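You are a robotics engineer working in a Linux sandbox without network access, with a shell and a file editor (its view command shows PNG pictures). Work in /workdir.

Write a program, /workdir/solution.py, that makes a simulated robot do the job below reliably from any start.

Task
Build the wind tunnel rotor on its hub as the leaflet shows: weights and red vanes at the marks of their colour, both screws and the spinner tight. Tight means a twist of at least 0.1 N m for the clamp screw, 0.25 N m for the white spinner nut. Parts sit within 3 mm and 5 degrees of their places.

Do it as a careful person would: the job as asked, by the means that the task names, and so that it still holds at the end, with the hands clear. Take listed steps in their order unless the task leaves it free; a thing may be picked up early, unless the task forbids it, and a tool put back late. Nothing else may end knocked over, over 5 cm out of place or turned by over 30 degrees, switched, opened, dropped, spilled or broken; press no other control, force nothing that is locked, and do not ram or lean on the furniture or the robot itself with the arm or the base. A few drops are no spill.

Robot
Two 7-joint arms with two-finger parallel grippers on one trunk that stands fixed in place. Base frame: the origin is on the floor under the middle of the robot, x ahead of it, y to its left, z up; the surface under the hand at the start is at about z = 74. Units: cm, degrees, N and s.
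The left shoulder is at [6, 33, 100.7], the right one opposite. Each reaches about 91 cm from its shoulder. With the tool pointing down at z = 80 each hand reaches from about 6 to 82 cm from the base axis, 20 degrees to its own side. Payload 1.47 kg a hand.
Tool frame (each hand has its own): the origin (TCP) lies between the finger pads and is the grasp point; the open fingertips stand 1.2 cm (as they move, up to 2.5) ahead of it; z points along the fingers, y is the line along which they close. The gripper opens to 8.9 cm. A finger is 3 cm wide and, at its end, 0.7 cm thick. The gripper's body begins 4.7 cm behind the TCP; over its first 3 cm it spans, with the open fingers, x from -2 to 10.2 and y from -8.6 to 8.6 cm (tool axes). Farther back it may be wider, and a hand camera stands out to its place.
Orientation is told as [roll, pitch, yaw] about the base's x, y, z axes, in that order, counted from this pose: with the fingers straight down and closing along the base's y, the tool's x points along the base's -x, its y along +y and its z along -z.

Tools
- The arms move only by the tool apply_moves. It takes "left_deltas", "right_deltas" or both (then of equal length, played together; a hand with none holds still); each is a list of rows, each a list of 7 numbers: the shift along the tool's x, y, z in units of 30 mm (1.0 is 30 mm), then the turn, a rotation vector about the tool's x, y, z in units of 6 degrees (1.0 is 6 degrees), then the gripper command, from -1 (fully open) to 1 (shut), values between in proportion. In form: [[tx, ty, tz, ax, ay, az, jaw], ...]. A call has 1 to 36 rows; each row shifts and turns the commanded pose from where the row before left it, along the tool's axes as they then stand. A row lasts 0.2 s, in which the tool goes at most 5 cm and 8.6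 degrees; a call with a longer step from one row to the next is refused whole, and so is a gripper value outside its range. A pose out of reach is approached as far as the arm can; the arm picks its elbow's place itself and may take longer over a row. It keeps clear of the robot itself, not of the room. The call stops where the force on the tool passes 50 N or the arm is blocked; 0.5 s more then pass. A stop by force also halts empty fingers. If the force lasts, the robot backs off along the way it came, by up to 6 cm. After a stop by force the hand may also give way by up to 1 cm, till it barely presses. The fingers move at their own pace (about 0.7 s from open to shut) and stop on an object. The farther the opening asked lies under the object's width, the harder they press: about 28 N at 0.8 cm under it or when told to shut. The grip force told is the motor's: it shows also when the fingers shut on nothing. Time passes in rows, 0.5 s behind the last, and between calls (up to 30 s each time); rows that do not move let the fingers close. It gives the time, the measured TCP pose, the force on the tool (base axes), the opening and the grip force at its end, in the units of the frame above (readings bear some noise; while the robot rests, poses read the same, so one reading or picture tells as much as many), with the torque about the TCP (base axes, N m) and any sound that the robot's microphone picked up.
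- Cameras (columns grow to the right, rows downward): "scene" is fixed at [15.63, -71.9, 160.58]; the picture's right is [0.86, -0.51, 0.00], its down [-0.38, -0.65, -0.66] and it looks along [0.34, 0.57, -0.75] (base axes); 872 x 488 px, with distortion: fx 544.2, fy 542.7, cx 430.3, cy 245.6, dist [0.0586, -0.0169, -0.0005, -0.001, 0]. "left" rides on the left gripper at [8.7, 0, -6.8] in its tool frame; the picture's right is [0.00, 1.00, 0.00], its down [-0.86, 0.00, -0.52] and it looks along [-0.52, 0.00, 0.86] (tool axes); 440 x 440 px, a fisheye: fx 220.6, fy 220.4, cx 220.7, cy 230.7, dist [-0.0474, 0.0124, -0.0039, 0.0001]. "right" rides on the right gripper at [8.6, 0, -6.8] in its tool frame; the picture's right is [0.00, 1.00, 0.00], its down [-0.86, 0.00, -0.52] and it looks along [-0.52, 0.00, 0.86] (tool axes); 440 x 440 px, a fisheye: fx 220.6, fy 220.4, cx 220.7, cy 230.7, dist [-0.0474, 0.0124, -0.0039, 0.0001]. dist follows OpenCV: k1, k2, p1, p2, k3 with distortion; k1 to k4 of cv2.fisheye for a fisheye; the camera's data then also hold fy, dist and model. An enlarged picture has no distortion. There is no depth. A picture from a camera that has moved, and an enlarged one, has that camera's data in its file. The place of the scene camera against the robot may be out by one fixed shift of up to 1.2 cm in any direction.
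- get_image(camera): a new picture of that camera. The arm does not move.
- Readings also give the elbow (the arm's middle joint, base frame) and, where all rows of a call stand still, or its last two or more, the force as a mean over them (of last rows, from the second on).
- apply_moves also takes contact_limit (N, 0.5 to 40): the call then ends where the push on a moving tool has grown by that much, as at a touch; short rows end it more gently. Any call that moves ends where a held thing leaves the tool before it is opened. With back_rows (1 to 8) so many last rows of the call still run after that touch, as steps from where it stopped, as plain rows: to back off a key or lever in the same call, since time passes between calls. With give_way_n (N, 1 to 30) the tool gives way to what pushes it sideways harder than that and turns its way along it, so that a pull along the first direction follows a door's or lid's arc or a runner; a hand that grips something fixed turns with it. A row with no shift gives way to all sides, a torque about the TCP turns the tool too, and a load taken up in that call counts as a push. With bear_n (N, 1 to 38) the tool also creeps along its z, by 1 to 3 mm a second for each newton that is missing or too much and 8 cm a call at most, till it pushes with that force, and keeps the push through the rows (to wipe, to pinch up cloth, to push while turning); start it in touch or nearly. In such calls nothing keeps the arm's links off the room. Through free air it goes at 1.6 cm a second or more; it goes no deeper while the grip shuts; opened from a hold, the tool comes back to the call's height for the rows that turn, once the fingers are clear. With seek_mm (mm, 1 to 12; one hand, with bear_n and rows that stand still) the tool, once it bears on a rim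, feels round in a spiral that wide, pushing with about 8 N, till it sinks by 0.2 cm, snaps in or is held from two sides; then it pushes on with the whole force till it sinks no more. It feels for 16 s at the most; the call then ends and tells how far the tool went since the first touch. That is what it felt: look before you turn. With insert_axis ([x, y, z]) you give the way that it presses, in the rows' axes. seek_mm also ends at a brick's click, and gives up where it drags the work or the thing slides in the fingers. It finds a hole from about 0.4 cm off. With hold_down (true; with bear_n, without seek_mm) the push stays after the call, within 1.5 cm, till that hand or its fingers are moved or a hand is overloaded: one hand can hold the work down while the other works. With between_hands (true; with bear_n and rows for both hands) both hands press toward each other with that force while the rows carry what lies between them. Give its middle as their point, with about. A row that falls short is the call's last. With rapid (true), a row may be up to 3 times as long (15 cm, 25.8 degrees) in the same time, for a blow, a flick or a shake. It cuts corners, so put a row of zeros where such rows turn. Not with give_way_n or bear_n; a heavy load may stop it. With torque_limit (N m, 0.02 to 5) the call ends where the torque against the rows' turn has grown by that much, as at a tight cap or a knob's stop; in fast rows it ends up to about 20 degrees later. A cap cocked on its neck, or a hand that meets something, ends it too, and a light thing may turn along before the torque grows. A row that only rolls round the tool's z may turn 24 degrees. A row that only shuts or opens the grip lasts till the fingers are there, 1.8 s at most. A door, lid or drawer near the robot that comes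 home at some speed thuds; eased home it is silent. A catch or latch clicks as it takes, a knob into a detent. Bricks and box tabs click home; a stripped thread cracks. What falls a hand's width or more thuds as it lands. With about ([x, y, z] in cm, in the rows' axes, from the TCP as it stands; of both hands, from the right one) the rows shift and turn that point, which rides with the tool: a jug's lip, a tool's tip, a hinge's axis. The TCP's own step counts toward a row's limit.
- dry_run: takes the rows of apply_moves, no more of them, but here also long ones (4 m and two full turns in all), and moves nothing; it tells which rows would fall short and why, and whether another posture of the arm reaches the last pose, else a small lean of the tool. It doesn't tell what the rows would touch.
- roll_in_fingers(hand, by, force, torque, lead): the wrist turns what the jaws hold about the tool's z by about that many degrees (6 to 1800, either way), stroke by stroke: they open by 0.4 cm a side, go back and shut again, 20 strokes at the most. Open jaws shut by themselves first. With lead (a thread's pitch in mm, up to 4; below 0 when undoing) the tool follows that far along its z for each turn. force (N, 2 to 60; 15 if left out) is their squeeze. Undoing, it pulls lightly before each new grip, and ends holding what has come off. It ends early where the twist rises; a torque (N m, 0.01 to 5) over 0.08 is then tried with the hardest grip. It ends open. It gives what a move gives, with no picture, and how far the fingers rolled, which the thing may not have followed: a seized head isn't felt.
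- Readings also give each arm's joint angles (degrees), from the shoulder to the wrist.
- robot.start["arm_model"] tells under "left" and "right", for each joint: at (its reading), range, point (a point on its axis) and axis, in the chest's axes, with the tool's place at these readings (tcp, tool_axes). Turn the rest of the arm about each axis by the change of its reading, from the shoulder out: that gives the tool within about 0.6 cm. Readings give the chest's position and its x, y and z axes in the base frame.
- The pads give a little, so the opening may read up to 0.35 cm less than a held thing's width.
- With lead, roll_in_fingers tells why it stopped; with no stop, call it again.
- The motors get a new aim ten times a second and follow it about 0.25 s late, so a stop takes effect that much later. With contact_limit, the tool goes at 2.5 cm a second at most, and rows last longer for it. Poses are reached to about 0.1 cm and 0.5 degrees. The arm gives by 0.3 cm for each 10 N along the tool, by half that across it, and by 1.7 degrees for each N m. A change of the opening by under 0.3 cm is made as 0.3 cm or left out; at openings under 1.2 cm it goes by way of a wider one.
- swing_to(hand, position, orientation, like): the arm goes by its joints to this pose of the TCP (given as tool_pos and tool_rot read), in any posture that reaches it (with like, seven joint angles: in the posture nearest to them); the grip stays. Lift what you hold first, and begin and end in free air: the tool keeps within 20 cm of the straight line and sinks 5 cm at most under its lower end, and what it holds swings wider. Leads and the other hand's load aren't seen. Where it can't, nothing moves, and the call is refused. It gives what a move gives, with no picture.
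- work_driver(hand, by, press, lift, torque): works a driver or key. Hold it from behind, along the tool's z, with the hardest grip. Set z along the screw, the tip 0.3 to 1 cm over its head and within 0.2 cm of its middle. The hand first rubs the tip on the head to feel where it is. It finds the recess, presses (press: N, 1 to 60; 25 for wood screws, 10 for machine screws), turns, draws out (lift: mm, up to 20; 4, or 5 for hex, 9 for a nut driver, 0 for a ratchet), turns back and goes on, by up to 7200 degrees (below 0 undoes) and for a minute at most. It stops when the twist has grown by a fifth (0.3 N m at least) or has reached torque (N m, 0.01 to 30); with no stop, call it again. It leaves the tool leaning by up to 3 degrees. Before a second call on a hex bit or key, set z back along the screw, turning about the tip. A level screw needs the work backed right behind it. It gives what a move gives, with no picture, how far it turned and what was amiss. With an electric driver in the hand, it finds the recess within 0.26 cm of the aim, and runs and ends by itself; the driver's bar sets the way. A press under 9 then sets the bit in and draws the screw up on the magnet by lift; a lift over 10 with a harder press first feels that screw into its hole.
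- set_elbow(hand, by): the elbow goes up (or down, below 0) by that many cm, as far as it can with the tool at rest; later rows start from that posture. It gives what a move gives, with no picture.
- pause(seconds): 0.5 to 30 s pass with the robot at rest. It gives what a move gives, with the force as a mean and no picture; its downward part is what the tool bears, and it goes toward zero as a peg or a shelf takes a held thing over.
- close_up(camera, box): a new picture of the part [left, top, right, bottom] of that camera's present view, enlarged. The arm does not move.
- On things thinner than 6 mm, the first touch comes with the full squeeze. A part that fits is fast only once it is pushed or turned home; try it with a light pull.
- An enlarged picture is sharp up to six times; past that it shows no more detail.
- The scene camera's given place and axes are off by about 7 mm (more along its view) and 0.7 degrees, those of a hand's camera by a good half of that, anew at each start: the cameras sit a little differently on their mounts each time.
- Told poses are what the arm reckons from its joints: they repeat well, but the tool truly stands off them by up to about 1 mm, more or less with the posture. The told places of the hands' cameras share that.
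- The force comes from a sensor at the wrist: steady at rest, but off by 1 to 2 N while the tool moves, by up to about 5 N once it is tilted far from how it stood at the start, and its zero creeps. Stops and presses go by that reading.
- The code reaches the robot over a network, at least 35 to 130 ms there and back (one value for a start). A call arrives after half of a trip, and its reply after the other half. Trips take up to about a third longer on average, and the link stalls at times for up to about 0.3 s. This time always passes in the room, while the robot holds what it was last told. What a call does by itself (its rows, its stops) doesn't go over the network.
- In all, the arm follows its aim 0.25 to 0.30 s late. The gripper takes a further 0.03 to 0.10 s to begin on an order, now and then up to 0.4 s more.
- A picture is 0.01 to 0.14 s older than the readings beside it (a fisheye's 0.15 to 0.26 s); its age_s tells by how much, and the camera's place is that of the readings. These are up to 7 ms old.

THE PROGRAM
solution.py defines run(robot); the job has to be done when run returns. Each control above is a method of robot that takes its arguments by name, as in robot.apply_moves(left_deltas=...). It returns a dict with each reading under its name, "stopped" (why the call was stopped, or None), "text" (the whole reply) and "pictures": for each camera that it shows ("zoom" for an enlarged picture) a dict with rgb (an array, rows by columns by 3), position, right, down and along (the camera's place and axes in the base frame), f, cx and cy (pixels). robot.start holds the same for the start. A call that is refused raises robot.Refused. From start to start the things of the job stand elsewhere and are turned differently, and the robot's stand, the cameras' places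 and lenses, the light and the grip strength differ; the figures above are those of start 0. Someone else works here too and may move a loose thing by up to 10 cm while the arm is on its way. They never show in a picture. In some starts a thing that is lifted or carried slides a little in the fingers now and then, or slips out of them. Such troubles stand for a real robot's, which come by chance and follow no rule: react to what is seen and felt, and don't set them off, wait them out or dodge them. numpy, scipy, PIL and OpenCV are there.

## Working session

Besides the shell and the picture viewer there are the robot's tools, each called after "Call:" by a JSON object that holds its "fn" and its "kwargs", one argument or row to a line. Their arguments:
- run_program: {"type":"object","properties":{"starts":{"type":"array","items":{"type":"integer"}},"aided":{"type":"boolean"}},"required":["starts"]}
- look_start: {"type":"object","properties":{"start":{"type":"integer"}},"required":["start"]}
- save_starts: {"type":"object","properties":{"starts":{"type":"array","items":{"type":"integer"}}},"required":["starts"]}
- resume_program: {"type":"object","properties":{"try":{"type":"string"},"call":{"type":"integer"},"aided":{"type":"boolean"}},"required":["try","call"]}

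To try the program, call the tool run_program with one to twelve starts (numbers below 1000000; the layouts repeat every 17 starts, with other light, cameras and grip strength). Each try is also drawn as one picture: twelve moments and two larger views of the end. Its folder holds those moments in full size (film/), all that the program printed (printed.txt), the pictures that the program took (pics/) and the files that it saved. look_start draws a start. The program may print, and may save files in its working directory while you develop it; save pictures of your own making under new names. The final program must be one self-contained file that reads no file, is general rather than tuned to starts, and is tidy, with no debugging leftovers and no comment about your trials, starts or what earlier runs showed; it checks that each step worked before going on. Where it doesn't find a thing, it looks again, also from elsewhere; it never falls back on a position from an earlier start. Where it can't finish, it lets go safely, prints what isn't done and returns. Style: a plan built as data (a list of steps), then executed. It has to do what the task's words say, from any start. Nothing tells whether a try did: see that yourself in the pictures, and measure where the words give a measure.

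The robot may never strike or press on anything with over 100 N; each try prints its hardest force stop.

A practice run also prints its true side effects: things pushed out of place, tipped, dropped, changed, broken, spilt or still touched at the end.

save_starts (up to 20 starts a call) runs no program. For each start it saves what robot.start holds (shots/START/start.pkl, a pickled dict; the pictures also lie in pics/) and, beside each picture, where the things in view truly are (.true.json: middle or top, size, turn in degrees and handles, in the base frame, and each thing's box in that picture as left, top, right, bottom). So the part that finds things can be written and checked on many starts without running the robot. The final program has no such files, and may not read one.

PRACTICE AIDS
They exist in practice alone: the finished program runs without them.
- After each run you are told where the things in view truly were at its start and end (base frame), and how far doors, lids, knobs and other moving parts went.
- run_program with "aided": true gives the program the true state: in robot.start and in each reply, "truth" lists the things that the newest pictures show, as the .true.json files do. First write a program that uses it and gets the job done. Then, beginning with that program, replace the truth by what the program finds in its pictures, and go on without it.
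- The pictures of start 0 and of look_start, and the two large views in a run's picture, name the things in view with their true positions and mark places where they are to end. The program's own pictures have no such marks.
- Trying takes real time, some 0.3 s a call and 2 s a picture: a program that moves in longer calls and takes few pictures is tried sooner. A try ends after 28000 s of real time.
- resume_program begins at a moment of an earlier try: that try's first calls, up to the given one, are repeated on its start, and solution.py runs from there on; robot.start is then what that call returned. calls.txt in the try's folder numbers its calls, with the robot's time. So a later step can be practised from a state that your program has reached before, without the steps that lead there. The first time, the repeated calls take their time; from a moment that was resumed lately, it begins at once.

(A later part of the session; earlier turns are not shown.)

```bash
cd /workdir && wc -l src/*.py exp/*.py
```

```text
   213 src/10_core.py
   261 src/20_fit.py
    87 src/25_models.py
   133 src/27_world.py
    56 src/28_kinds.py
   236 src/30_arm.py
   186 src/40_find.py
    84 src/45_grips.py
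   222 src/50_cell.py
   156 src/55_routes.py
   220 src/60_handling.py
   253 src/70_job.py
    62 exp/common.py
    12 exp/full.py
    39 exp/geo1.py
    50 exp/mot1.py
    59 exp/phys1.py
    82 exp/phys2.py
    67 exp/phys3.py
     6 exp/stock.py
    30 exp/surv1.py
  2514 total
```

```bash
cd /workdir && cat src/70_job.py
```

```text
# ----------------------------------------------------------------- the job

SCREW_SET, BIT_HOME = 1.22, 1.83        # above the hub: a loose screw's foot, the bit's tip in a tight one
SPINNER_SET, SPINNER_HOME = 7.5, 6.6    # the spinner's foot on the end of its thread, and when it is tight
SCREW_TWIST, SPINNER_TWIST = 0.3, 0.4   # N m
# How the fingertips are put on top of a part to feel its height and to press it home.
TOUCHES = {kind: from_above(top, opening, 0, (0,) if kind.round else SQUARE, (0, -20, 20)) for kind, top, opening in (
    (BLUE_WEIGHT, 2.8, 0), (BRASS_WEIGHT, 2.8, 0), (DOWEL, 4.4, 0), (RED_VANE, 1.38, 0), (BLACK_VANE, 1.38, 0),
    (CLAMP, 2.1, 2.4), (YELLOW, 1.8, 3.0), (GREEN, 1.3, 3.0), (NUT, 5.6, 0))}


class Job(Handler):
    """The steps of the build."""

    def part_at(self, kind, seat):
        return next((t for t in self.things if t.fitted and t.kind is kind and gap(t.where, seat)[0] < 1.5), None)

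    def as_reckoned(self, arm, where):
        """A pose at the hub, as this arm has to be told it."""
        return arm.hub @ inv(self.hub) @ where

    def next_part(self, kind, seat):
        """The loose thing of this kind that is nearest to the seat. Looks for one if none is known."""
        for _ in range(12):
            if not self.loose(kind):
                self.take_stock()
            thing = min(self.loose(kind), key=lambda t: norm(t.middle - seat[:3, 3]), default=None)
            if not thing:
                break
            thing = thing if thing.sure else self.make_sure(thing)
            if thing:
                return thing
        raise Lost(f"no {kind.name} is to be seen")

    def clear_the_way(self, vane, seat):
        """Moves aside the parts that this vane's blade would shut in."""
        blade = Thing(vane.kind, seat)
        blade.fitted = True
        for thing in self.obstacles(vane):
            if thing.kind in GRIPS and not thing.fitted and norm(thing.middle - blade.middle) < 22:
                self.things.append(blade)
                stays_handy = self.is_handy(thing)
                self.things.remove(blade)
                if not stays_handy and self.is_handy(thing):
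                    thing = thing if thing.sure else self.make_sure(thing)
                    if thing:
                        self.put_aside(thing)

    def bring(self, kind, seat):
        """Gets a thing of this kind into a hand that can fit it. Returns the stance to fit it in."""
        for _ in range(3):
            thing = self.next_part(kind, seat)
            if kind in (RED_VANE, BLACK_VANE):
                self.clear_the_way(thing, seat)
            route = self.route(thing, seat)
            if route:
                return self.carry(thing, route)
            self.put_aside(thing, seat)
        raise Trouble(f"there is no way to bring the {kind.name} to its place")

    def height_of(self, arm, thing, seat, press):
        """Feels how far a part stands above its seat, after pressing it down if that is asked."""
        stance = next(filter(None, (self.stance(a, thing, seat, grip) for grip in sorted(
            TOUCHES[thing.kind], key=lambda g: g.cost) for a in (arm, self.other(arm)))), None)
        if not stance:
            raise Trouble(f"the top of the {thing.kind.name} is out of reach")
        arm, goal = stance.arm, self.as_reckoned(stance.arm, stance.where) @ stance.grip.tool
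        arm.opening = stance.grip.width
        self.travel(arm, moved(goal, 2.5 * EZ), 0.15)
        height = arm.sink(goal[2, 3])
        trace("height", thing.kind.name, height)
        if press and height > 0.12:
            arm.push(goal[2, 3], 42)
            height = arm.sink(goal[2, 3])
            trace("pressed", height)
        self.let_go(arm)
        return height

    def fit_part(self, kind, seat):
        thing, arm = self.next_part(kind, seat), self.arms[1]
        if kind is not DOWEL or gap(thing.where, seat)[0] > 1.3:      # a pin that is partly in only needs pressing
            _, arm, _, where = self.bring(kind, seat)
            thing = arm.load
            self.insert(arm, self.as_reckoned(arm, where))
            self.let_go(arm)
        thing.where = seat.copy()
        if kind is CLAMP_SCREW:
            if self.sight(arm, thing) is None:
                raise Lost("the screw did not stay in its hole")
        else:
            height = self.height_of(arm, thing, seat, True)
            if abs(height) > 0.25:
                thing.where, thing.sure = moved(seat, height * EZ), height > 0
                raise Trouble(f"the top of the {kind.name} is {height:.1f} cm off its height")
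        thing.fitted = True

    def aim_driver(self, arm, screw, head):
        """Sets the bit over a screw's head. A touch on the disc beside it tells how far the bit stands out."""
        outward = unit((head - arm.hub)[:3, 3] * (1, 1, 0))
        beside = moved(head, 1.6 * outward + (POST_HEIGHT + DISC_THICKNESS + arm.hub[2, 3] - head[2, 3]) * EZ)
        self.travel(arm, moved(beside, 3.5 * EZ) @ arm.grip.tool)
        self.check_load(arm)
        arm.move(moved(beside, 2 * EZ) @ arm.grip.tool)
        longer = arm.feel(moved(beside, -1.5 * EZ) @ arm.grip.tool, 3, 0.3) - 1.5
        trace("bit", longer)
        if longer < -1.3:
            raise Trouble("the bit does not reach the disc")
        arm.grip = replace(arm.grip, tool=shift(z=longer) @ arm.grip.tool)
        arm.move(moved(head, 1.6 * outward + 0.7 * EZ) @ arm.grip.tool, 1.0)
        view = arm.close_up([head[:3, 3], arm.load.where[:3, 3]], 2.0)
        tip, _ = fit([view], [([BIT_TIP], "any")], view.tool @ inv(arm.grip.tool), (0.2, 0.2, 0, 0, 0, 0), 0.25, 0.4)
        where, share = fit([view], [(SCREW[1:], "any")], moved(head, -(SHANK + HEAD) * EZ), (0.1, 0.1, 0, 0, 0, 0), 0.2)
        trace("aim", (tip - view.tool @ inv(arm.grip.tool))[:2, 3], (where - head)[:2, 3], share)
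        note([view], DRIVER, tip)
        note([view], CLAMP_SCREW, where)
        if share < 0.25:
            screw.fitted = screw.sure = False
            raise Lost("the screw is not in its hole")
        arm.grip = replace(arm.grip, tool=inv(tip) @ view.tool)
        arm.move(pose(put(where, (0, 0, SHANK + HEAD + 0.7)), head[:3, :3]) @ arm.grip.tool, 1.0, 0.06)

    def tighten_screw(self, kind, seat):
        screw, head = self.part_at(kind, seat), seat @ shift(z=SHANK + HEAD)
        stance = next((self.stance(arm, arm.load, head, arm.grip) for arm in self.arms if arm.load), None)
        if not stance:
            self.free_hands()
            stance = self.bring(DRIVER, head)
        arm = stance.arm
        self.aim_driver(arm, screw, self.as_reckoned(arm, stance.where))
        for _ in range(3):
            report = arm.call("work_driver", by=3600, press=10, lift=4, torque=SCREW_TWIST)
            height = arm.load.where[2, 3] - arm.hub[2, 3] - BIT_HOME
            trace("driven", height)
            screw.tight = "twist" in report and abs(height) < 0.3
            if screw.tight or arm.reading["stopped"]:
                break
        self.lift(arm)
        if not screw.tight:
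            raise Trouble(f"the screw is not tight; the bit ended {height:.1f} cm above its depth")

    def start_spinner(self, kind, seat):
        _, arm, _, where = self.bring(kind, seat)
        self.insert(arm, self.as_reckoned(arm, where))
        spinner = arm.load
        spinner.where, spinner.fitted = seat.copy(), True
        self.roll(arm, 540)
        self.let_go(arm)

    def roll(self, arm, by):
        """Turns the spinner down its thread. Tells whether it has come tight."""
        arm.load = None
        report = arm.call("roll_in_fingers", by=by, lead=1.5, torque=SPINNER_TWIST)
        arm.opening = arm.width
        return "torque asked for" in report

    def tighten_spinner(self, kind, seat):
        spinner = self.part_at(kind, seat)
        stances = self.stances(spinner, spinner.where, GRIPS[kind][0])
        if not stances:
            raise Trouble("the spinner is out of reach")
        _, arm, grip, where = stances[0]
        goal = self.as_reckoned(arm, moved(where, -0.3 * EZ)) @ grip.tool
        arm.opening = grip.width + grip.play
        self.travel(arm, goal @ shift(z=-HOVER), 0.1)
        tight = arm.feel(goal, step=0.5) < 0.35 and any(self.roll(arm, 1800) for _ in range(6))
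        self.let_go(arm)
        height = self.height_of(arm, spinner, moved(seat, (SPINNER_HOME - SPINNER_SET) * EZ), False)
        spinner.tight = tight and abs(height) < 0.25
        if not spinner.tight:
            raise Trouble(f"the spinner is not tight; its top is {height:.1f} cm off its height")

    def is_fitted(self, kind, seat):
        return bool(self.part_at(kind, seat))

    def is_tight(self, kind, seat):
        return self.is_fitted(kind, seat) and self.part_at(kind, seat).tight

    def put_back(self, kind, seat):
        self.free_hands()

    def is_back(self, kind, seat):
        return not any(arm.load for arm in self.arms)


Step = namedtuple("Step", "name action check kind seat")


def make_plan(hub, blue_holes):
    """The steps in the leaflet's order, with their seats in the base frame."""
    def fitting(kind, seats):
        return [Step(f"fit {kind.name} {i + 1}", Job.fit_part, Job.is_fitted, kind, hub @ seat)
                for i, seat in enumerate(seats)]
    holes = [pose(ring - 1.6 * EZ) for ring in HUB_RINGS]
    sockets = [turn(z=45 * k) @ shift(x=SOCKET_CIRCLE) for k in range(8)]
    screws = [pose(ray(angle, BOLT_CIRCLE) + SCREW_SET * EZ) for angle in (67.5, 247.5)]
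    return [
        *fitting(BLUE_WEIGHT, [holes[k] for k in range(4) if k in blue_holes]),
        *fitting(BRASS_WEIGHT, [holes[k] for k in range(4) if k not in blue_holes]),
        *fitting(DOWEL, [pose(ray(angle, BOLT_CIRCLE) - 1.6 * EZ) for angle in (-22.5, 157.5)]),
        *fitting(RED_VANE, sockets[::4]),
        *fitting(BLACK_VANE, sockets[1:4] + sockets[5:]),
        *fitting(CLAMP, [turn(z=67.5) @ shift(z=POST_HEIGHT)]),
        *fitting(CLAMP_SCREW, screws),
        *(Step(f"tighten screw {i + 1}", Job.tighten_screw, Job.is_tight, CLAMP_SCREW, hub @ seat)
          for i, seat in enumerate(screws)),
        Step("put the driver back", Job.put_back, Job.is_back, DRIVER, None),
        *fitting(YELLOW, [shift(z=3.5)]),
        *fitting(GREEN, [shift(z=5.3)]),
        Step("start the spinner on its thread", Job.start_spinner, Job.is_fitted, NUT, hub @ shift(z=SPINNER_SET)),
        Step("tighten the spinner", Job.tighten_spinner, Job.is_tight, NUT, hub @ shift(z=SPINNER_SET)),
    ]


def attempt(robot, name, action, *arguments):
    """Runs an action and tells whether it went through."""
    try:
        action(*arguments)
    except (Trouble, robot.Refused) as trouble:
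        print(f"{name}: {trouble}")
        trace("TROUBLE", name, trouble)
        return False
    return True


def execute(robot, job, plan):
    """Works at the first step that is not done till all are done, or till one has failed too often."""
    tries = Counter()
    while True:
        step = next((s for s in plan if not s.check(job, s.kind, s.seat)), None)
        if not step or tries[step.name] >= 6:
            return
        tries[step.name] += 1
        trace("STEP", step.name)
        if attempt(robot, step.name, step.action, job, step.kind, step.seat):
            job.failures.clear()
        elif not any(attempt(robot, "free the hands", job.free_hands) for _ in range(4)):
            return


def run(robot):
    job = Job(robot)
    job.unfold()
    if not any(attempt(robot, "look over the bench", job.take_stock) for _ in range(3)):
        print("Not done: the whole build, as the hub was not found.")
        return
    plan = make_plan(job.hub, job.blue_holes)
    execute(robot, job, plan)
    for arm in job.arms:
        attempt(robot, "clear the hands", job.park, arm)
    left = [step.name for step in plan if not step.check(job, step.kind, step.seat)]
    print("Not done: " + ", ".join(left) if left else "The rotor is built.")
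```

```bash
cd /workdir && cat src/60_handling.py
```

```text
# ---------------------------------------------------------------- handling

# depth: from how far above its seat a part may meet something. entered: within what height of
# its seat it is surely in its last guide.
Fitting = namedtuple("Fitting", "depth entered")
FITTINGS = {BLUE_WEIGHT: Fitting(1.6, 1.25), BRASS_WEIGHT: Fitting(1.6, 1.25), DOWEL: Fitting(1.6, 1.5),
            RED_VANE: Fitting(1.8, 1.4), BLACK_VANE: Fitting(1.8, 1.4), CLAMP: Fitting(6.5, 1.0),
            CLAMP_SCREW: Fitting(0.5, 0.25), YELLOW: Fitting(4.4, 2.4), GREEN: Fitting(2.6, 0.7),
            NUT: Fitting(0.4, 0.2), DRIVER: Fitting(6.5, 5.0)}
PECKS = [ray(first + 60 * k, radius) for first, radius in ((0, 0.16), (30, 0.3)) for k in range(6)]


class Handler(Planner):
    """Takes things up, carries them and puts them in or down."""

    def sight(self, arm, thing):
        """Where the arm's camera shows a thing to lie, or None if it is not at its place."""
        view = arm.close_up(thing.corners, 1.5)
        where, share = fit([view], thing.kind.features, thing.where, (0.5, 0.5, 0, 0, 0, 4), 0.25, 0.7,
                           self.obstacles(thing))
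        far, angle = gap(where, thing.where)
        trace("sight", thing.kind.name, (where - thing.where)[:2, 3], angle, share)
        note([view], thing.kind, where)
        return where if share > 0.35 and far < 0.7 and angle < 8 else None

    def reach_for(self, arm, thing, grip):
        """From where it hovers, brings the open fingers round a thing; for a very low one, onto the bench."""
        goal = thing.where @ grip.tool
        beyond = 0.4 if put(goal, (0, 0, tip_of(grip.width)))[2] < BENCH + 0.12 else 0.0
        short = arm.feel(goal @ shift(z=beyond), step=0.5, via=goal @ shift(z=1.5 - HOVER)) - beyond
        trace("reach", short, (inv(goal) @ arm.pose)[:3, 3])
        if short > 0.35:
            thing.sure = False
            raise Trouble(f"the fingers met something on their way to the {thing.kind.name}")

    def close_on(self, arm, thing, grip):
        before = arm.pose
        arm.open(0)
        trace("width", arm.width, grip.width)
        if not max(0.15, grip.width - 0.45) < arm.width < grip.width + 0.35:
            thing.sure = False
            raise Trouble(f"the fingers closed to {arm.width:.1f} cm, which is not the {thing.kind.name}'s width")
        off = (inv(thing.where @ grip.tool) @ before)[:3, 3]
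        arm.load, arm.grip = thing, replace(grip, tool=grip.tool @ shift(off[0], 0, off[2]))

    def take(self, thing, stance):
        """Grips a thing and lifts it clear."""
        _, arm, grip, thing.where = stance
        arm.opening = grip.width + grip.play
        for _ in range(2):
            self.travel(arm, thing.where @ grip.tool @ shift(z=-HOVER))
            where = self.sight(arm, thing)
            if where is None:
                thing.sure = False
                raise Lost(f"the {thing.kind.name} is not where it was")
            thing.where = where
            self.reach_for(arm, thing, grip)
            where = self.sight(arm, thing)
            if where is not None and gap(where, thing.where)[0] < 0.35:
                break
        self.close_on(arm, thing, grip)
        self.lift(arm)

    def lift(self, arm):
        """Draws the load straight up till it is free of whatever it stands in."""
        thing = arm.load
        heights = np.arange(1.0, 8.0)
        near = [clearance(self.obstacles(), thing.kind.skin, [moved(thing.where, d * EZ)]) < 0.5 for d in heights]
        if arm.feel(moved(arm.aim, (1.5 + max(heights * near)) * EZ), 25, 0.5) > 0.7:
            self.let_go(arm)
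            raise Trouble(f"the {thing.kind.name} does not come free")

    def let_go(self, arm):
        """Opens the fingers a little and draws the hand back."""
        if arm.load and arm.load is not self.other(arm).load:
            arm.load.sure = False
        arm.load = None
        if arm.width > arm.opening + 0.12:
            arm.open(arm.width + RELEASE)
        arm.follow(line(arm.aim, arm.aim @ shift(z=-HOVER), 1.5))
        arm.aim = arm.pose

    def hand_over(self, giving, taking):
        giver, taker = giving.arm, taking.arm
        thing, features = giver.load, giver.load.kind.features
        self.travel(giver, giving.where @ giver.grip.tool)
        taker.opening = taking.grip.width + taking.grip.play
        where = taking.where
        for _ in range(3):
            hover = where @ taking.grip.tool @ shift(z=-HOVER)
            self.travel(taker, hover)
            views = [arm.close_up(put(where, thing.kind.corners), 1.2) for arm in (taker, giver)]
            fingers = [Thing(Kind("fingers", finger_pieces(giver.width)), giver.pose)]
            where, share = fit(views, features, where, (0.5, 0.15, 0.5, 3, 10, 3), 0.3, 0.8, fingers, giver.pose[:3, :3])
            where, _ = fit(views[:1], features, where, (0.1, 0.1, 0, 0, 0, 0), 0.15, 0, fingers, taker.pose[:3, :3])
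            trace("handover", (inv(taking.where) @ where)[:3, 3], rotv(inv(taking.where) @ where), share)
            note(views, thing.kind, where)
            if share < 0.3:
                raise Trouble(f"the {thing.kind.name} is not to be made out in the {giver.name} hand")
            if gap(hover, where @ taking.grip.tool @ shift(z=-HOVER))[0] < 1.5:
                break
        giver.grip, thing.where = replace(giver.grip, tool=inv(where) @ giver.pose), where
        self.reach_for(taker, thing, taking.grip)
        self.close_on(taker, thing, taking.grip)
        self.let_go(giver)

    def carry(self, thing, route):
        """Takes a thing up unless it is held, and hands it on as the route says. Returns the last stance."""
        self.failures.update((start.arm, start.grip) for start, _ in route)
        trace("route", thing.kind.name, thing.middle, [(s.arm.name, s.grip.width, round(s.cost + e.cost, 1)) for s, e in route])
        if route[0][0].arm.load is not thing:
            self.take(thing, route[0][0])
        for (_, giving), (taking, _) in zip(route, route[1:]):
            self.hand_over(giving, taking)
        return route[-1][1]

    def check_load(self, arm, thorough=False):
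        """Sees how the load sits in the fingers. If it has shifted, the other hand's camera looks too."""
        thing, features, things = arm.load, arm.load.kind.features, self.obstacles()
        view = arm.close_up(thing.corners, 1.2)
        guess, axes = view.tool @ inv(arm.grip.tool), view.tool[:3, :3]
        spin = 2 if thing.kind is CLAMP else 0
        where, share = fit([view], features, guess, (0.08, 0.05, 0.1, 0, 0, spin), 0.2, 0.5, things, axes)
        trace("load", (inv(view.tool) @ where - inv(arm.grip.tool))[:3, 3], gap(where, guess)[1], share)
        if thorough or share < 0.45 or gap(where, guess)[0] > 0.18:
            helper, things = self.other(arm), things + arm.bulk[:1]
            side = axes[:, 1] * np.sign(axes[:, 1] @ (helper.chain.shoulder - thing.middle)) - 0.6 * axes[:, 0]
            target = np.r_[thing.middle[:2], min(thing.middle[2], put(view.tool, (0, 0, 3))[2])]
            views = self.look(helper, target, slant(heading(side), 25), 14 + 1.5 * thing.kind.radius,
                              thing.kind.radius + 2, things)
            self.park(helper)
            where, share = fit([view, *views], features, guess, (1, 0.05, 1, 0, 15, 2 * spin), 0.5, 1.2, things, axes)
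            where, _ = fit([view], features, where, (0.1, 0.05, 0, 0, 0, 0), 0.15, 0, things, axes)
            trace("load2", (inv(view.tool) @ where - inv(arm.grip.tool))[:3, 3], gap(where, guess)[1], share, len(views))
            note(views, thing.kind, where)
            if share < 0.3:
                raise Trouble(f"the {thing.kind.name} is not to be made out in the {arm.name} hand")
        note([view], thing.kind, where)
        arm.grip = replace(arm.grip, tool=inv(where) @ view.tool)

    def lower(self, arm, goal):
        """Lowers the load from where it hovers. Tells whether it went in."""
        entered = FITTINGS[arm.load.kind].entered
        left = arm.sink(goal[2, 3])
        trace("insert", arm.load.kind.name, left, arm.read("force"), (arm.pose - goal)[:2, 3])
        if 0.25 < left < entered:
            left = arm.push(goal[2, 3] + 0.1, 20) - goal[2, 3]
            trace("pushed", left)
        return left < max(0.25, entered - 0.5)

    def grope(self, arm, goal):
        """Brings the load to one place after the other where its hole may be."""
        yield
        if arm.load.kind in (DOWEL, CLAMP_SCREW):
            above = (FITTINGS[arm.load.kind].depth + 0.4) * EZ
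            for offset in PECKS:
                arm.move(moved(goal, above + offset), 0.5, 0.08)
                yield
        else:
            for _ in range(2):
                arm.seek(0.35)
                yield

    def insert(self, arm, seat):
        """Puts the load into its seat, and keeps hold of it."""
        kind, depth = arm.load.kind, FITTINGS[arm.load.kind].depth
        for attempt in range(3):
            self.travel(arm, moved(seat, (depth + 2) * EZ) @ arm.grip.tool)
            self.check_load(arm, attempt > 0)
            goal = seat @ arm.grip.tool
            arm.move(moved(goal, (depth + 0.4) * EZ), within=0.06)
            if any(self.lower(arm, goal) for _ in self.grope(arm, goal)):
                return
            self.lift(arm)
        raise Trouble(f"the {kind.name} does not go into its place")

    def set_down(self, arm, where):
        goal = where @ arm.grip.tool
        self.travel(arm, moved(goal, 4 * EZ))
        if arm.feel(moved(goal, -1.5 * EZ)) > 3.2:
            self.survey.rule_out(arm.load.middle, arm.load.kind.radius + 3)
            raise Trouble(f"the place for the {arm.load.kind.name} is not free")
        self.let_go(arm)

    def put_aside(self, thing, seat=None):
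        """Moves a thing to a handy place on the bench."""
        route = self.detour(thing, seat)
        if not route:
            thing.sure = False
            raise Trouble(f"there is no way to get at the {thing.kind.name}")
        end = self.carry(thing, route)
        self.set_down(end.arm, end.where)

    def put_away(self, arm):
        """Frees a hand: the driver goes back into its stand, anything else onto the bench."""
        thing = arm.load
        self.lift(arm)
        if thing.kind is DRIVER:
            seat, start = self.loose(STAND_KIND)[0].where @ IN_STAND, Stance(0, arm, arm.grip, thing.where)
            end = self.stance(arm, thing, seat, arm.grip)
            route = [(start, end)] if end else self.relay(thing, [start], seat, sum(GRIPS[DRIVER], []))
            if route:
                arm = self.carry(thing, route).arm
                self.insert(arm, seat)
                self.let_go(arm)
                thing.where, thing.sure = seat, True
                return
        end = next(self.lay_downs(thing, arm, arm.grip, thing.middle[:2]), None)
        place = self.free_places(thing, (45, 15 * arm.side), thing.kind.radius + 3, 1)[0]
        self.set_down(arm, end.where if end else thing.kind.settled(moved(thing.where, place - thing.middle)))

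    def free_hands(self):
        """Gets both hands empty and clear of everything."""
        for arm in sorted(self.arms, key=lambda a: bool(a.load)):
            if arm.load:
                self.put_away(arm)
            elif clearance(self.obstacles() + self.other(arm).bulk, arm.skin, [arm.aim], 1.5) < 1.5:
                self.let_go(arm)
```

```bash
cd /workdir && cat src/50_cell.py src/55_routes.py
```

```text
# ----------------------------------------------------------- the workplace

AREA = ((15, -105), (105, 85))      # the corners of all that the arms can see


def slant(azimuth, elevation):
    return ray(azimuth, math.cos(math.radians(elevation))) + math.sin(math.radians(elevation)) * EZ


class Workplace:
    """The two arms, what they know of the bench, and their ways across it."""

    def __init__(self, robot):
        self.arms = [Arm(robot, "left"), Arm(robot, "right")]
        self.things = []
        self.survey = None
        self.hub, self.blue_holes = None, []
        self.rounds = 0

    def other(self, arm):
        return self.arms[arm is self.arms[0]]

    def loose(self, kind):
        return [t for t in self.things if t.kind is kind and not t.fitted]

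    def obstacles(self, *but):
        """All that stands on the bench or is fitted, but for the things named."""
        return [t for t in self.things if t not in but and all(t is not arm.load for arm in self.arms)]

    def posture(self, arm, goal):
        """The arm's joint angles at this pose, if it gets there with its links clear."""
        q = arm.posture(goal)
        return q if q is not None and clearance(self.obstacles(), arm.links(q), [np.eye(4)]) > 0.5 else None

    # Travel.

    def travel(self, arm, goal, within=0.3):
        """Goes to a pose, with the other arm out of the way unless it holds something."""
        if not self.other(arm).load:
            self.park(self.other(arm))
        self.cross(arm, goal, within)

    def cross(self, arm, goal, within):
        """Goes to a pose by the lowest way that is clear."""
        points, things = arm.skin, self.obstacles() + self.other(arm).bulk
        at_ends = 0.8 * clearance(things, points, [arm.aim, goal], 2.5) - 0.05
        far, angle = gap(arm.aim, goal)

        def raised(where, height):
            where = moved(where, max(height - where[2, 3], 0) * EZ)
            for _ in range(8 if where[2, 3] == height else 0):
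                if norm(put(where, (0, 0, -25)) - arm.chain.shoulder) < 60 or arm.chain.solve(where) is not None:
                    break
                where = moved(where, ray(arm.bearing(where[:3, 3]), -2))
            return where
        ways = []
        for height in (0, 83, 86, 89, 92, 96, 100, 105, 110, 116, 122):
            up, over = raised(arm.aim, height), raised(goal, height)
            rise, across, sink = line(arm.aim, up), [up, *arm.glide(up, over), over], line(over, goal)
            spare = min(clearance(things, points, part, need, need - 2) - need for part, need in
                        ((across, at_ends if far < 9 and angle < 20 else 2.0), (rise + sink, min(at_ends, 0.1))))
            ways.append((spare, rise + across + sink))
            if spare >= 0:
                break
        trace("no clear way", max(way[0] for way in ways)) if spare < 0 else None
        arm.go(max(ways, key=lambda way: way[0])[1], within)

    def park(self, arm):
        if gap(arm.aim, arm.home)[0] > 2:
            self.cross(arm, arm.home, 1.0)
            if not arm.load:
                arm.swing(arm.home)

    def unfold(self):
        """Takes both arms up and apart."""
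        for arm in self.arms:
            arm.follow(line(arm.aim, moved(arm.aim, max(arm.home[2, 3] - arm.aim[2, 3], 0) * EZ)))
            arm.follow(line(arm.aim, pose(arm.home[:3, 3], arm.aim[:3, :3])))
            arm.swing(arm.home)

    # Looking.

    def vantage(self, arm, target, toward, distance, screens):
        """A clear pose from which the arm's camera sees the target past the screens, or None."""
        other = self.other(arm)
        points, things = arm.skin, self.obstacles() + (other.bulk if other.load else [])
        for where in arm.viewpoints(target, toward, distance)[:900]:
            eye = put(where, arm.camera[:3, 3])
            if not any(thing.hides(target[None], eye) for thing in screens) \
                    and clearance(things, points, [where], 2.5, 2.5) >= 2.5 and self.posture(arm, where) is not None:
                return where
        return None

    def look(self, arm, target, toward, distance, border, screens=()):
        """Goes and takes a picture; the list is empty if there is no place to take it from."""
        arm.opening = arm.opening if arm.load else FULL_OPENING
        where = self.vantage(arm, np.asarray(target, float), toward, distance, screens)
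        if where is None:
            return []
        self.travel(arm, where, 0.5)
        arm.follow([arm.aim])
        return [arm.close_up(target, border)]

    def look_round(self, place, distance, border):
        """Pictures of a place from above and from two sides, by the nearer arm."""
        arm = min(self.arms, key=lambda a: norm(place - a.chain.shoulder) + 100 * bool(a.load))
        return [view for aside, elevation in ((-90, 58), (0, 90), (90, 58)) for view in
                self.look(arm, place, slant(arm.bearing(place) + aside, elevation), distance, border, self.obstacles())]

    def scan(self, xs, ys, distance, border):
        """Pictures from above a grid of places, each taken by the arm on its side."""
        views = {arm: [] for arm in self.arms}
        for column, y in enumerate(ys):
            arm = self.arms[int(y < 0)]
            for x in xs[::1 if column % 2 else -1]:
                views[arm] += self.look(arm, (x, y, BENCH), EZ, distance, border)
        return views

    def calibrate(self, arm, guess):
        """Finds the hub's pose for this arm, and with it how the arm's camera sits."""
        centre, bearing = guess[:3, 3], arm.bearing(guess[:3, 3])
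        views = []
        for azimuth, elevation in ((-110, 38), (-60, 68), (0, 45), (60, 68), (110, 38)):
            views += self.look(arm, centre, slant(bearing + azimuth, elevation), 26, 9.5)
        where, _ = fit(views, HUB_MARKS, guess, (2, 2, 0.05, 0, 0, 5), 0.4, 2.0, arm=arm)
        where[2, 3] = guess[2, 3]
        where, share = fit(views, HUB_MARKS, where, (1, 1, 0.05, 0, 0, 2), 0.2, 0,
                           [Thing(HUB, moved(where, -0.3 * EZ))], arm=arm)
        trace("calibrated", arm.name, where[:3, 3], round(yaw_of(where), 1), round(share, 2), arm.fix[:3, 3], len(views))
        if share < 0.6:
            raise Trouble("the hub's marks are not clear")
        arm.hub = where
        return views

    def find_hub(self, overviews, others):
        score, guess = max((spot_hub(overview) for overview in overviews), key=lambda found: found[0])
        trace("hub", round(score, 2))
        if score < 0.003:
            raise Lost("the hub is not to be seen")
        self.things = [Thing(HUB, guess), *others]
        for arm in self.arms[::-1]:
            views = self.calibrate(arm, guess)
        blue = [presence(views, "blue", placed(arm.hub, [circle(1.2) + p])) for p in HUB_RINGS]
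        self.blue_holes = list(np.argsort(blue)[2:])
        self.hub = self.things[0].where = arm.hub
        self.things[0].fitted = True

    def find_driver(self, overview):
        """The driver's stand and the driver in it."""
        height = BENCH + 16
        _, place = overview.peak(cv2.GaussianBlur(overview.plan("orange", height)[0], (0, 0), 8), height)
        arm = self.arms[int(place[1] < 0)]
        views = [view for side in (-90, 90)
                 for view in self.look(arm, place, slant(arm.bearing(place) + side, 75), 36, 13)]
        tried = []
        for _, top in Survey(views, place[:2] - 20, place[:2] + 20).matches(DRIVER, shift(z=BENCH) @ IN_STAND, 1):
            for spin in range(0, 180, 30):
                guess = top @ turn(z=spin) @ inv(IN_STAND)
                tried.append(Thing(STAND_KIND, *fit(views, STAND_KIND.features, guess, (1, 1, 0, 0, 0, 15), 0.8, 1.2)))
        stand = max(tried, key=lambda t: t.quality, default=None)
        note(views, STAND_KIND, stand.where) if stand else None
        return [stand, Thing(DRIVER, stand.where @ IN_STAND)] if stand else []

    def take_stock(self):
        """Looks over the whole bench, each time from other places, and finds all that is not fitted."""
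        self.rounds += 1
        offset = 6.0 * (self.rounds % 3 - 1)
        wide = self.scan([56 + offset], np.arange(40, -66, -26.0), 56, 42)
        known = [t for t in self.things if t.fitted]
        for arm in self.arms if not known else ():
            arm.balance[:] = white_balance(wide[arm])
        overview = Survey(sum(wide.values(), []), *AREA).find_bench()
        tools = self.loose(STAND_KIND) + self.loose(DRIVER) if known and self.loose(DRIVER) else []
        if not known:
            tall = self.find_driver(overview) + spot(overview, LEAFLET, 1, [])
            self.find_hub([Survey(views, *AREA) for views in wide.values()], tall)
            for arm in self.arms:
                for view in wide[arm]:
                    view.correct(arm.fix)
            overview = Survey(overview.views, *AREA).find_bench()
        known = [t for t in self.things if t.fitted] + (tools or self.find_driver(overview))
        known += spot(overview, LEAFLET, 1, [])
        ys = known[0].middle[1] + offset + np.arange(57, -58, -19.0)
        views = sum(self.scan(np.array([38, 57, 76]) - offset / 2, ys, 42, 20).values(), [])
        self.survey = Survey(views, *AREA, known).find_bench()
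        for kind, count in STOCK:
            missing = count - sum(t.kind is kind for t in known)
            known += spot(self.survey, kind, missing, known) if missing else []
        self.things = known
        trace("stock", " ".join(f"{t.kind.name[:5]}:{t.quality:.2f}" for t in known if not t.fitted))

    def examine(self, kind, place):
        """Looks closely at a place. Returns the thing of this kind that is there, if any."""
        views = self.look_round(place, 15 + 1.7 * kind.radius, kind.radius + 2.5)
        if len(views) < 2:
            return None
        half, known = kind.radius + 6, self.obstacles()
        survey = Survey(views, place[:2] - half, place[:2] + half, [t for t in known if t.kind in GRIPS])
        maybe = in_holders(survey, kind, known) + on_the_bench(survey, kind, known)
        if max([t.quality for t in maybe], default=0) < 0.75:
            for thing in on_the_bench(survey, kind, known, propped=True):
                thing.quality -= 0.08
                maybe.append(thing)
        best = max(maybe, key=lambda t: t.quality, default=None)
        trace("examined", kind.name, place, *((best.middle - place, tilt_of(best.where), best.quality) if best else ()))
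        note(views, kind, best.where) if best else None
        return Thing(kind, best.where, best.quality, True) if best and best.quality > 0.35 else None

    def make_sure(self, thing):
        """Finds a thing again, at its place or near it. Forgets it if it is not there."""
        self.things.remove(thing)
        kind, place = thing.kind, thing.middle
        found = self.examine(kind, place)
        if not found:
            views = self.look_round(place, 36, 18)
            nearby = spot(Survey(views, place[:2] - 22, place[:2] + 22, self.obstacles()), kind, 2,
                          self.obstacles()) if views else []
            found = next(filter(None, (self.examine(kind, t.middle) for t in nearby)), None)
        self.things += [found] if found else []
        return found


# ------------------------------------------------------------------ routes

HOVER = 7.5         # from how far back a hand looks at what it is about to take
RELEASE = 0.6       # how far the fingers open to let go

# A stance is an arm with its grip on a thing that is at the pose where. A route is a list of
# legs, each a pair of stances of one arm; between two legs the thing is handed over.
Stance = namedtuple("Stance", "cost arm grip where")


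class Planner(Workplace):
    """Works out by which arms and grips a thing gets to its place."""

    def __init__(self, robot):
        super().__init__(robot)
        self.failures = Counter()       # how often each (arm, grip) has failed in the present step

    def stance(self, arm, thing, where, grip, limit=np.inf):
        """The best of the like ways to hold a thing at this pose, if one costs less than the limit."""
        things, best, taking = self.obstacles(thing), None, where is thing.where
        points = hand(round(grip.width + (grip.play if taking else min(grip.play, RELEASE)), 1)).skin
        at_work = thing.kind is DRIVER and gap(where, self.hub)[0] < 8
        likes, headroom = (ROUND, 3.5) if at_work else (thing.kind.alike, HOVER)
        bearing = arm.bearing(put(where, thing.kind.middle))

        def awkwardness(same):
            tool = same @ grip.tool
            return (grip.cost + 1.5 * self.failures[arm, grip] + tilt_of(tool, -EZ) / 40
                    + abs(wrap(heading(tool[:3, 1]) - bearing - 90)) / 250)
        for same in sorted((where @ like for like in likes), key=awkwardness):
            tool, cost = same @ grip.tool, awkwardness(same)
            if cost >= limit or tilt_of(tool, -EZ) > 95 or not arm.chain.may_reach(tool):
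                continue
            way_in = [tool @ shift(z=-d) for d in (0.15, 1.5, 3, 5, HOVER)]
            if clearance(things, points, way_in, 0.2, 0.15, BENCH - 0.05) < 0.15:
                continue
            eye, tips = put(tool, arm.camera[:3, 3] - HOVER * EZ), put(tool, [(0, 0, 1.5)])
            cost += 1.5 * any(t.hides(tips, eye)[0] for t in things)
            cost += 3 * (0.8 - clearance(things, points, [tool @ shift(z=-d) for d in (0, 3)], 0.8, floor=0))
            q = self.posture(arm, tool) if cost < limit else None
            if q is not None and all(arm.posture(moved(tool, headroom * up)) is not None for up in (-tool[:3, 2], EZ)):
                cost += max(abs(q[6]) - 130, 0) / 30 + max(abs(q[3] - 90) - 60, 0) / 20
                if cost < limit:
                    best, limit = Stance(cost, arm, grip, same), cost
        return best

    def stances(self, thing, where, grips):
        """All the ways to hold a thing at this pose, the best first."""
        found = (self.stance(arm, thing, where, grip) for arm in self.arms for grip in grips)
        return sorted(filter(None, found), key=lambda s: s.cost)

    def is_handy(self, thing):
        """Whether there is an easy way to take this thing up."""
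        fitted = [t for t in self.obstacles(thing) if t.fitted]
        return clearance(fitted, thing.kind.skin, [moved(thing.where, d * EZ) for d in range(3, 12)]) > 0.5 and any(
            self.stance(arm, thing, thing.where, grip, 3.5)
            for grip in sum(GRIPS[thing.kind], []) if grip.cost <= 1 for arm in self.arms)

    def route(self, thing, seat):
        """The best way to get a thing from where it lies to its seat, or None."""
        fitting, others = GRIPS[thing.kind]
        best, limit = None, np.inf
        for grip, arm in itertools.product(sorted(fitting, key=lambda g: g.cost), self.arms):
            start = self.stance(arm, thing, thing.where, grip, limit - grip.cost)
            end = start and self.stance(arm, thing, seat, grip, limit - start.cost)
            if end:
                best, limit = [(start, end)], start.cost + end.cost
        return best or self.relay(thing, self.stances(thing, thing.where, others), seat, fitting)

    def relay(self, thing, starts, seat, grips):
        """A route from one of these stances on which the thing changes hands once or twice, or None."""
        pairs = itertools.product(starts, self.stances(thing, seat, grips) if starts else [])
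        for start, end in sorted(pairs, key=lambda p: p[0].cost + p[1].cost + 5 * (p[0].arm is p[1].arm)):
            helper = self.other(start.arm)
            if end.arm is helper:
                meeting = self.meeting(thing, start.arm, start.grip, end.grip)
                if meeting:
                    return [(start, meeting[0]), (meeting[1], end)]
                continue
            for grip in sorted(GRIPS[thing.kind][1], key=lambda g: g.cost + 1.5 * self.failures[helper, g]):
                back = pairings(thing.kind, start.grip, grip) and self.meeting(thing, helper, grip, end.grip)
                forth = back and self.meeting(thing, start.arm, start.grip, grip)
                if forth:
                    return [(start, forth[0]), (forth[1], back[0]), (back[1], end)]
        return None

    def meeting(self, thing, giver, held, wanted):
        """The stances of both arms in which one can take a thing from the other, or None."""
        taker, things = self.other(giver), self.obstacles(thing)

        def is_clear(stance):
            tools = [stance.where @ stance.grip.tool @ shift(z=-d) for d in (0, HOVER)]
            points = hand(round(stance.grip.width + stance.grip.play, 1)).skin
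            return (clearance(things, points, tools, 2.5, 2.5) >= 2.5
                    and all(self.posture(stance.arm, tool) is not None for tool in tools))
        for like in pairings(thing.kind, held, wanted):
            a, b = held.tool[:3, 2], (like @ wanted.tool)[:3, 2]
            up, left = -unit(a + b), unit(b - a) * giver.side
            level = pose(r=np.array([np.cross(left, up), left, up])) @ pose(-put(held.tool, (0, 0, 2)))
            for height, place, lean, yaw in itertools.product(
                    (9, 14, 22), self.free_places(thing, (44, 0), 4.0, 3), (0, 20), (0, -25, 25)):
                where = pose(place + height * EZ) @ turn(z=yaw) @ turn(y=-lean) @ level
                both = Stance(0, giver, held, where), Stance(0, taker, wanted, where @ like)
                if clearance(things, thing.kind.skin, [where], 2.5) >= 2.5 and all(map(is_clear, both)):
                    return both
        return None

    def free_places(self, thing, near, room, most, apart=8.0):
        """Places on the bare bench with so much room round them, those near this point first."""
        survey = self.survey
        bare = cv2.morphologyEx(survey.bare, cv2.MORPH_CLOSE, np.ones((45, 45))) & survey.bench
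        for other in self.obstacles(thing):
            corners = (other.corners[:, :2] - survey.low) / survey.CELL
            cv2.fillConvexPoly(bare, np.round(corners[hull_of(corners)]).astype(np.int32), 0)
        rows, columns = np.nonzero(cv2.distanceTransform(bare, cv2.DIST_L2, 5)[::4, ::4] * survey.CELL > room)
        spots, places = np.c_[survey.low + 4 * survey.CELL * np.c_[columns, rows], np.full(len(rows), BENCH)], []
        while len(spots) and len(places) < most:
            places.append(spots[np.linalg.norm(spots[:, :2] - near, axis=1).argmin()])
            spots = spots[np.linalg.norm(spots - places[-1], axis=1) > apart]
        return places

    def lay_downs(self, thing, arm, grip, near):
        """The stances in which an arm with this grip can set a thing down, clear of where the blades will be."""
        kind, hub = thing.kind, self.hub[:3, 3]
        rest = max(kind.rests, key=lambda r: r[2, :3] @ thing.where[2, :3])
        if kind.round and tilt_of(thing.where) > 45:
            rest = kind.rests[-1]
        for place in self.free_places(thing, near, kind.radius + 2.5, 30, 6.0):
            if norm((place - hub)[:2]) > SWEEP + kind.radius + 2:
                turned = [turn(z=yaw) @ rest for yaw in range(0, 360, 360 if tilt_of(rest) < 1 else 45)]
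                found = (self.stance(arm, thing, moved(r, (place - put(r, kind.middle)) * (1, 1, 0)), grip)
                         for r in turned)
                yield from sorted(filter(None, found), key=lambda s: s.cost)[:2]

    def detour(self, thing, seat=None):
        """A route to a handy place on the bench, one with a route to the seat if that is given, or None."""
        was = thing.where
        for start in self.stances(thing, was, sum(GRIPS[thing.kind], []))[:3]:
            for end in itertools.islice(self.lay_downs(thing, start.arm, start.grip, (45, 0)), 10):
                thing.where = end.where
                onward, thing.where = self.is_handy(thing) and (seat is None or self.route(thing, seat)), was
                if onward:
                    return [(start, end)]
        return None


@functools.lru_cache(maxsize=None)
def pairings(kind, held, wanted):
    """The like turns of a thing at which a second hand has room beside the one that holds it."""
    taking = hand(round(wanted.width + wanted.play, 1)).skin
    giving = [Thing(hand(round(held.width + extra, 1)), held.tool) for extra in (0, RELEASE)]
    likes = [like for like in (ROUND[::6] if kind.round else kind.alike) if clearance(
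        giving, taking, [like @ wanted.tool @ shift(z=-d) for d in (0, 3, HOVER)], floor=-np.inf) > 0.1]
    return sorted(likes, key=lambda like: round(abs((like @ wanted.tool)[:3, 1] @ held.tool[:3, 1]), 1))
```

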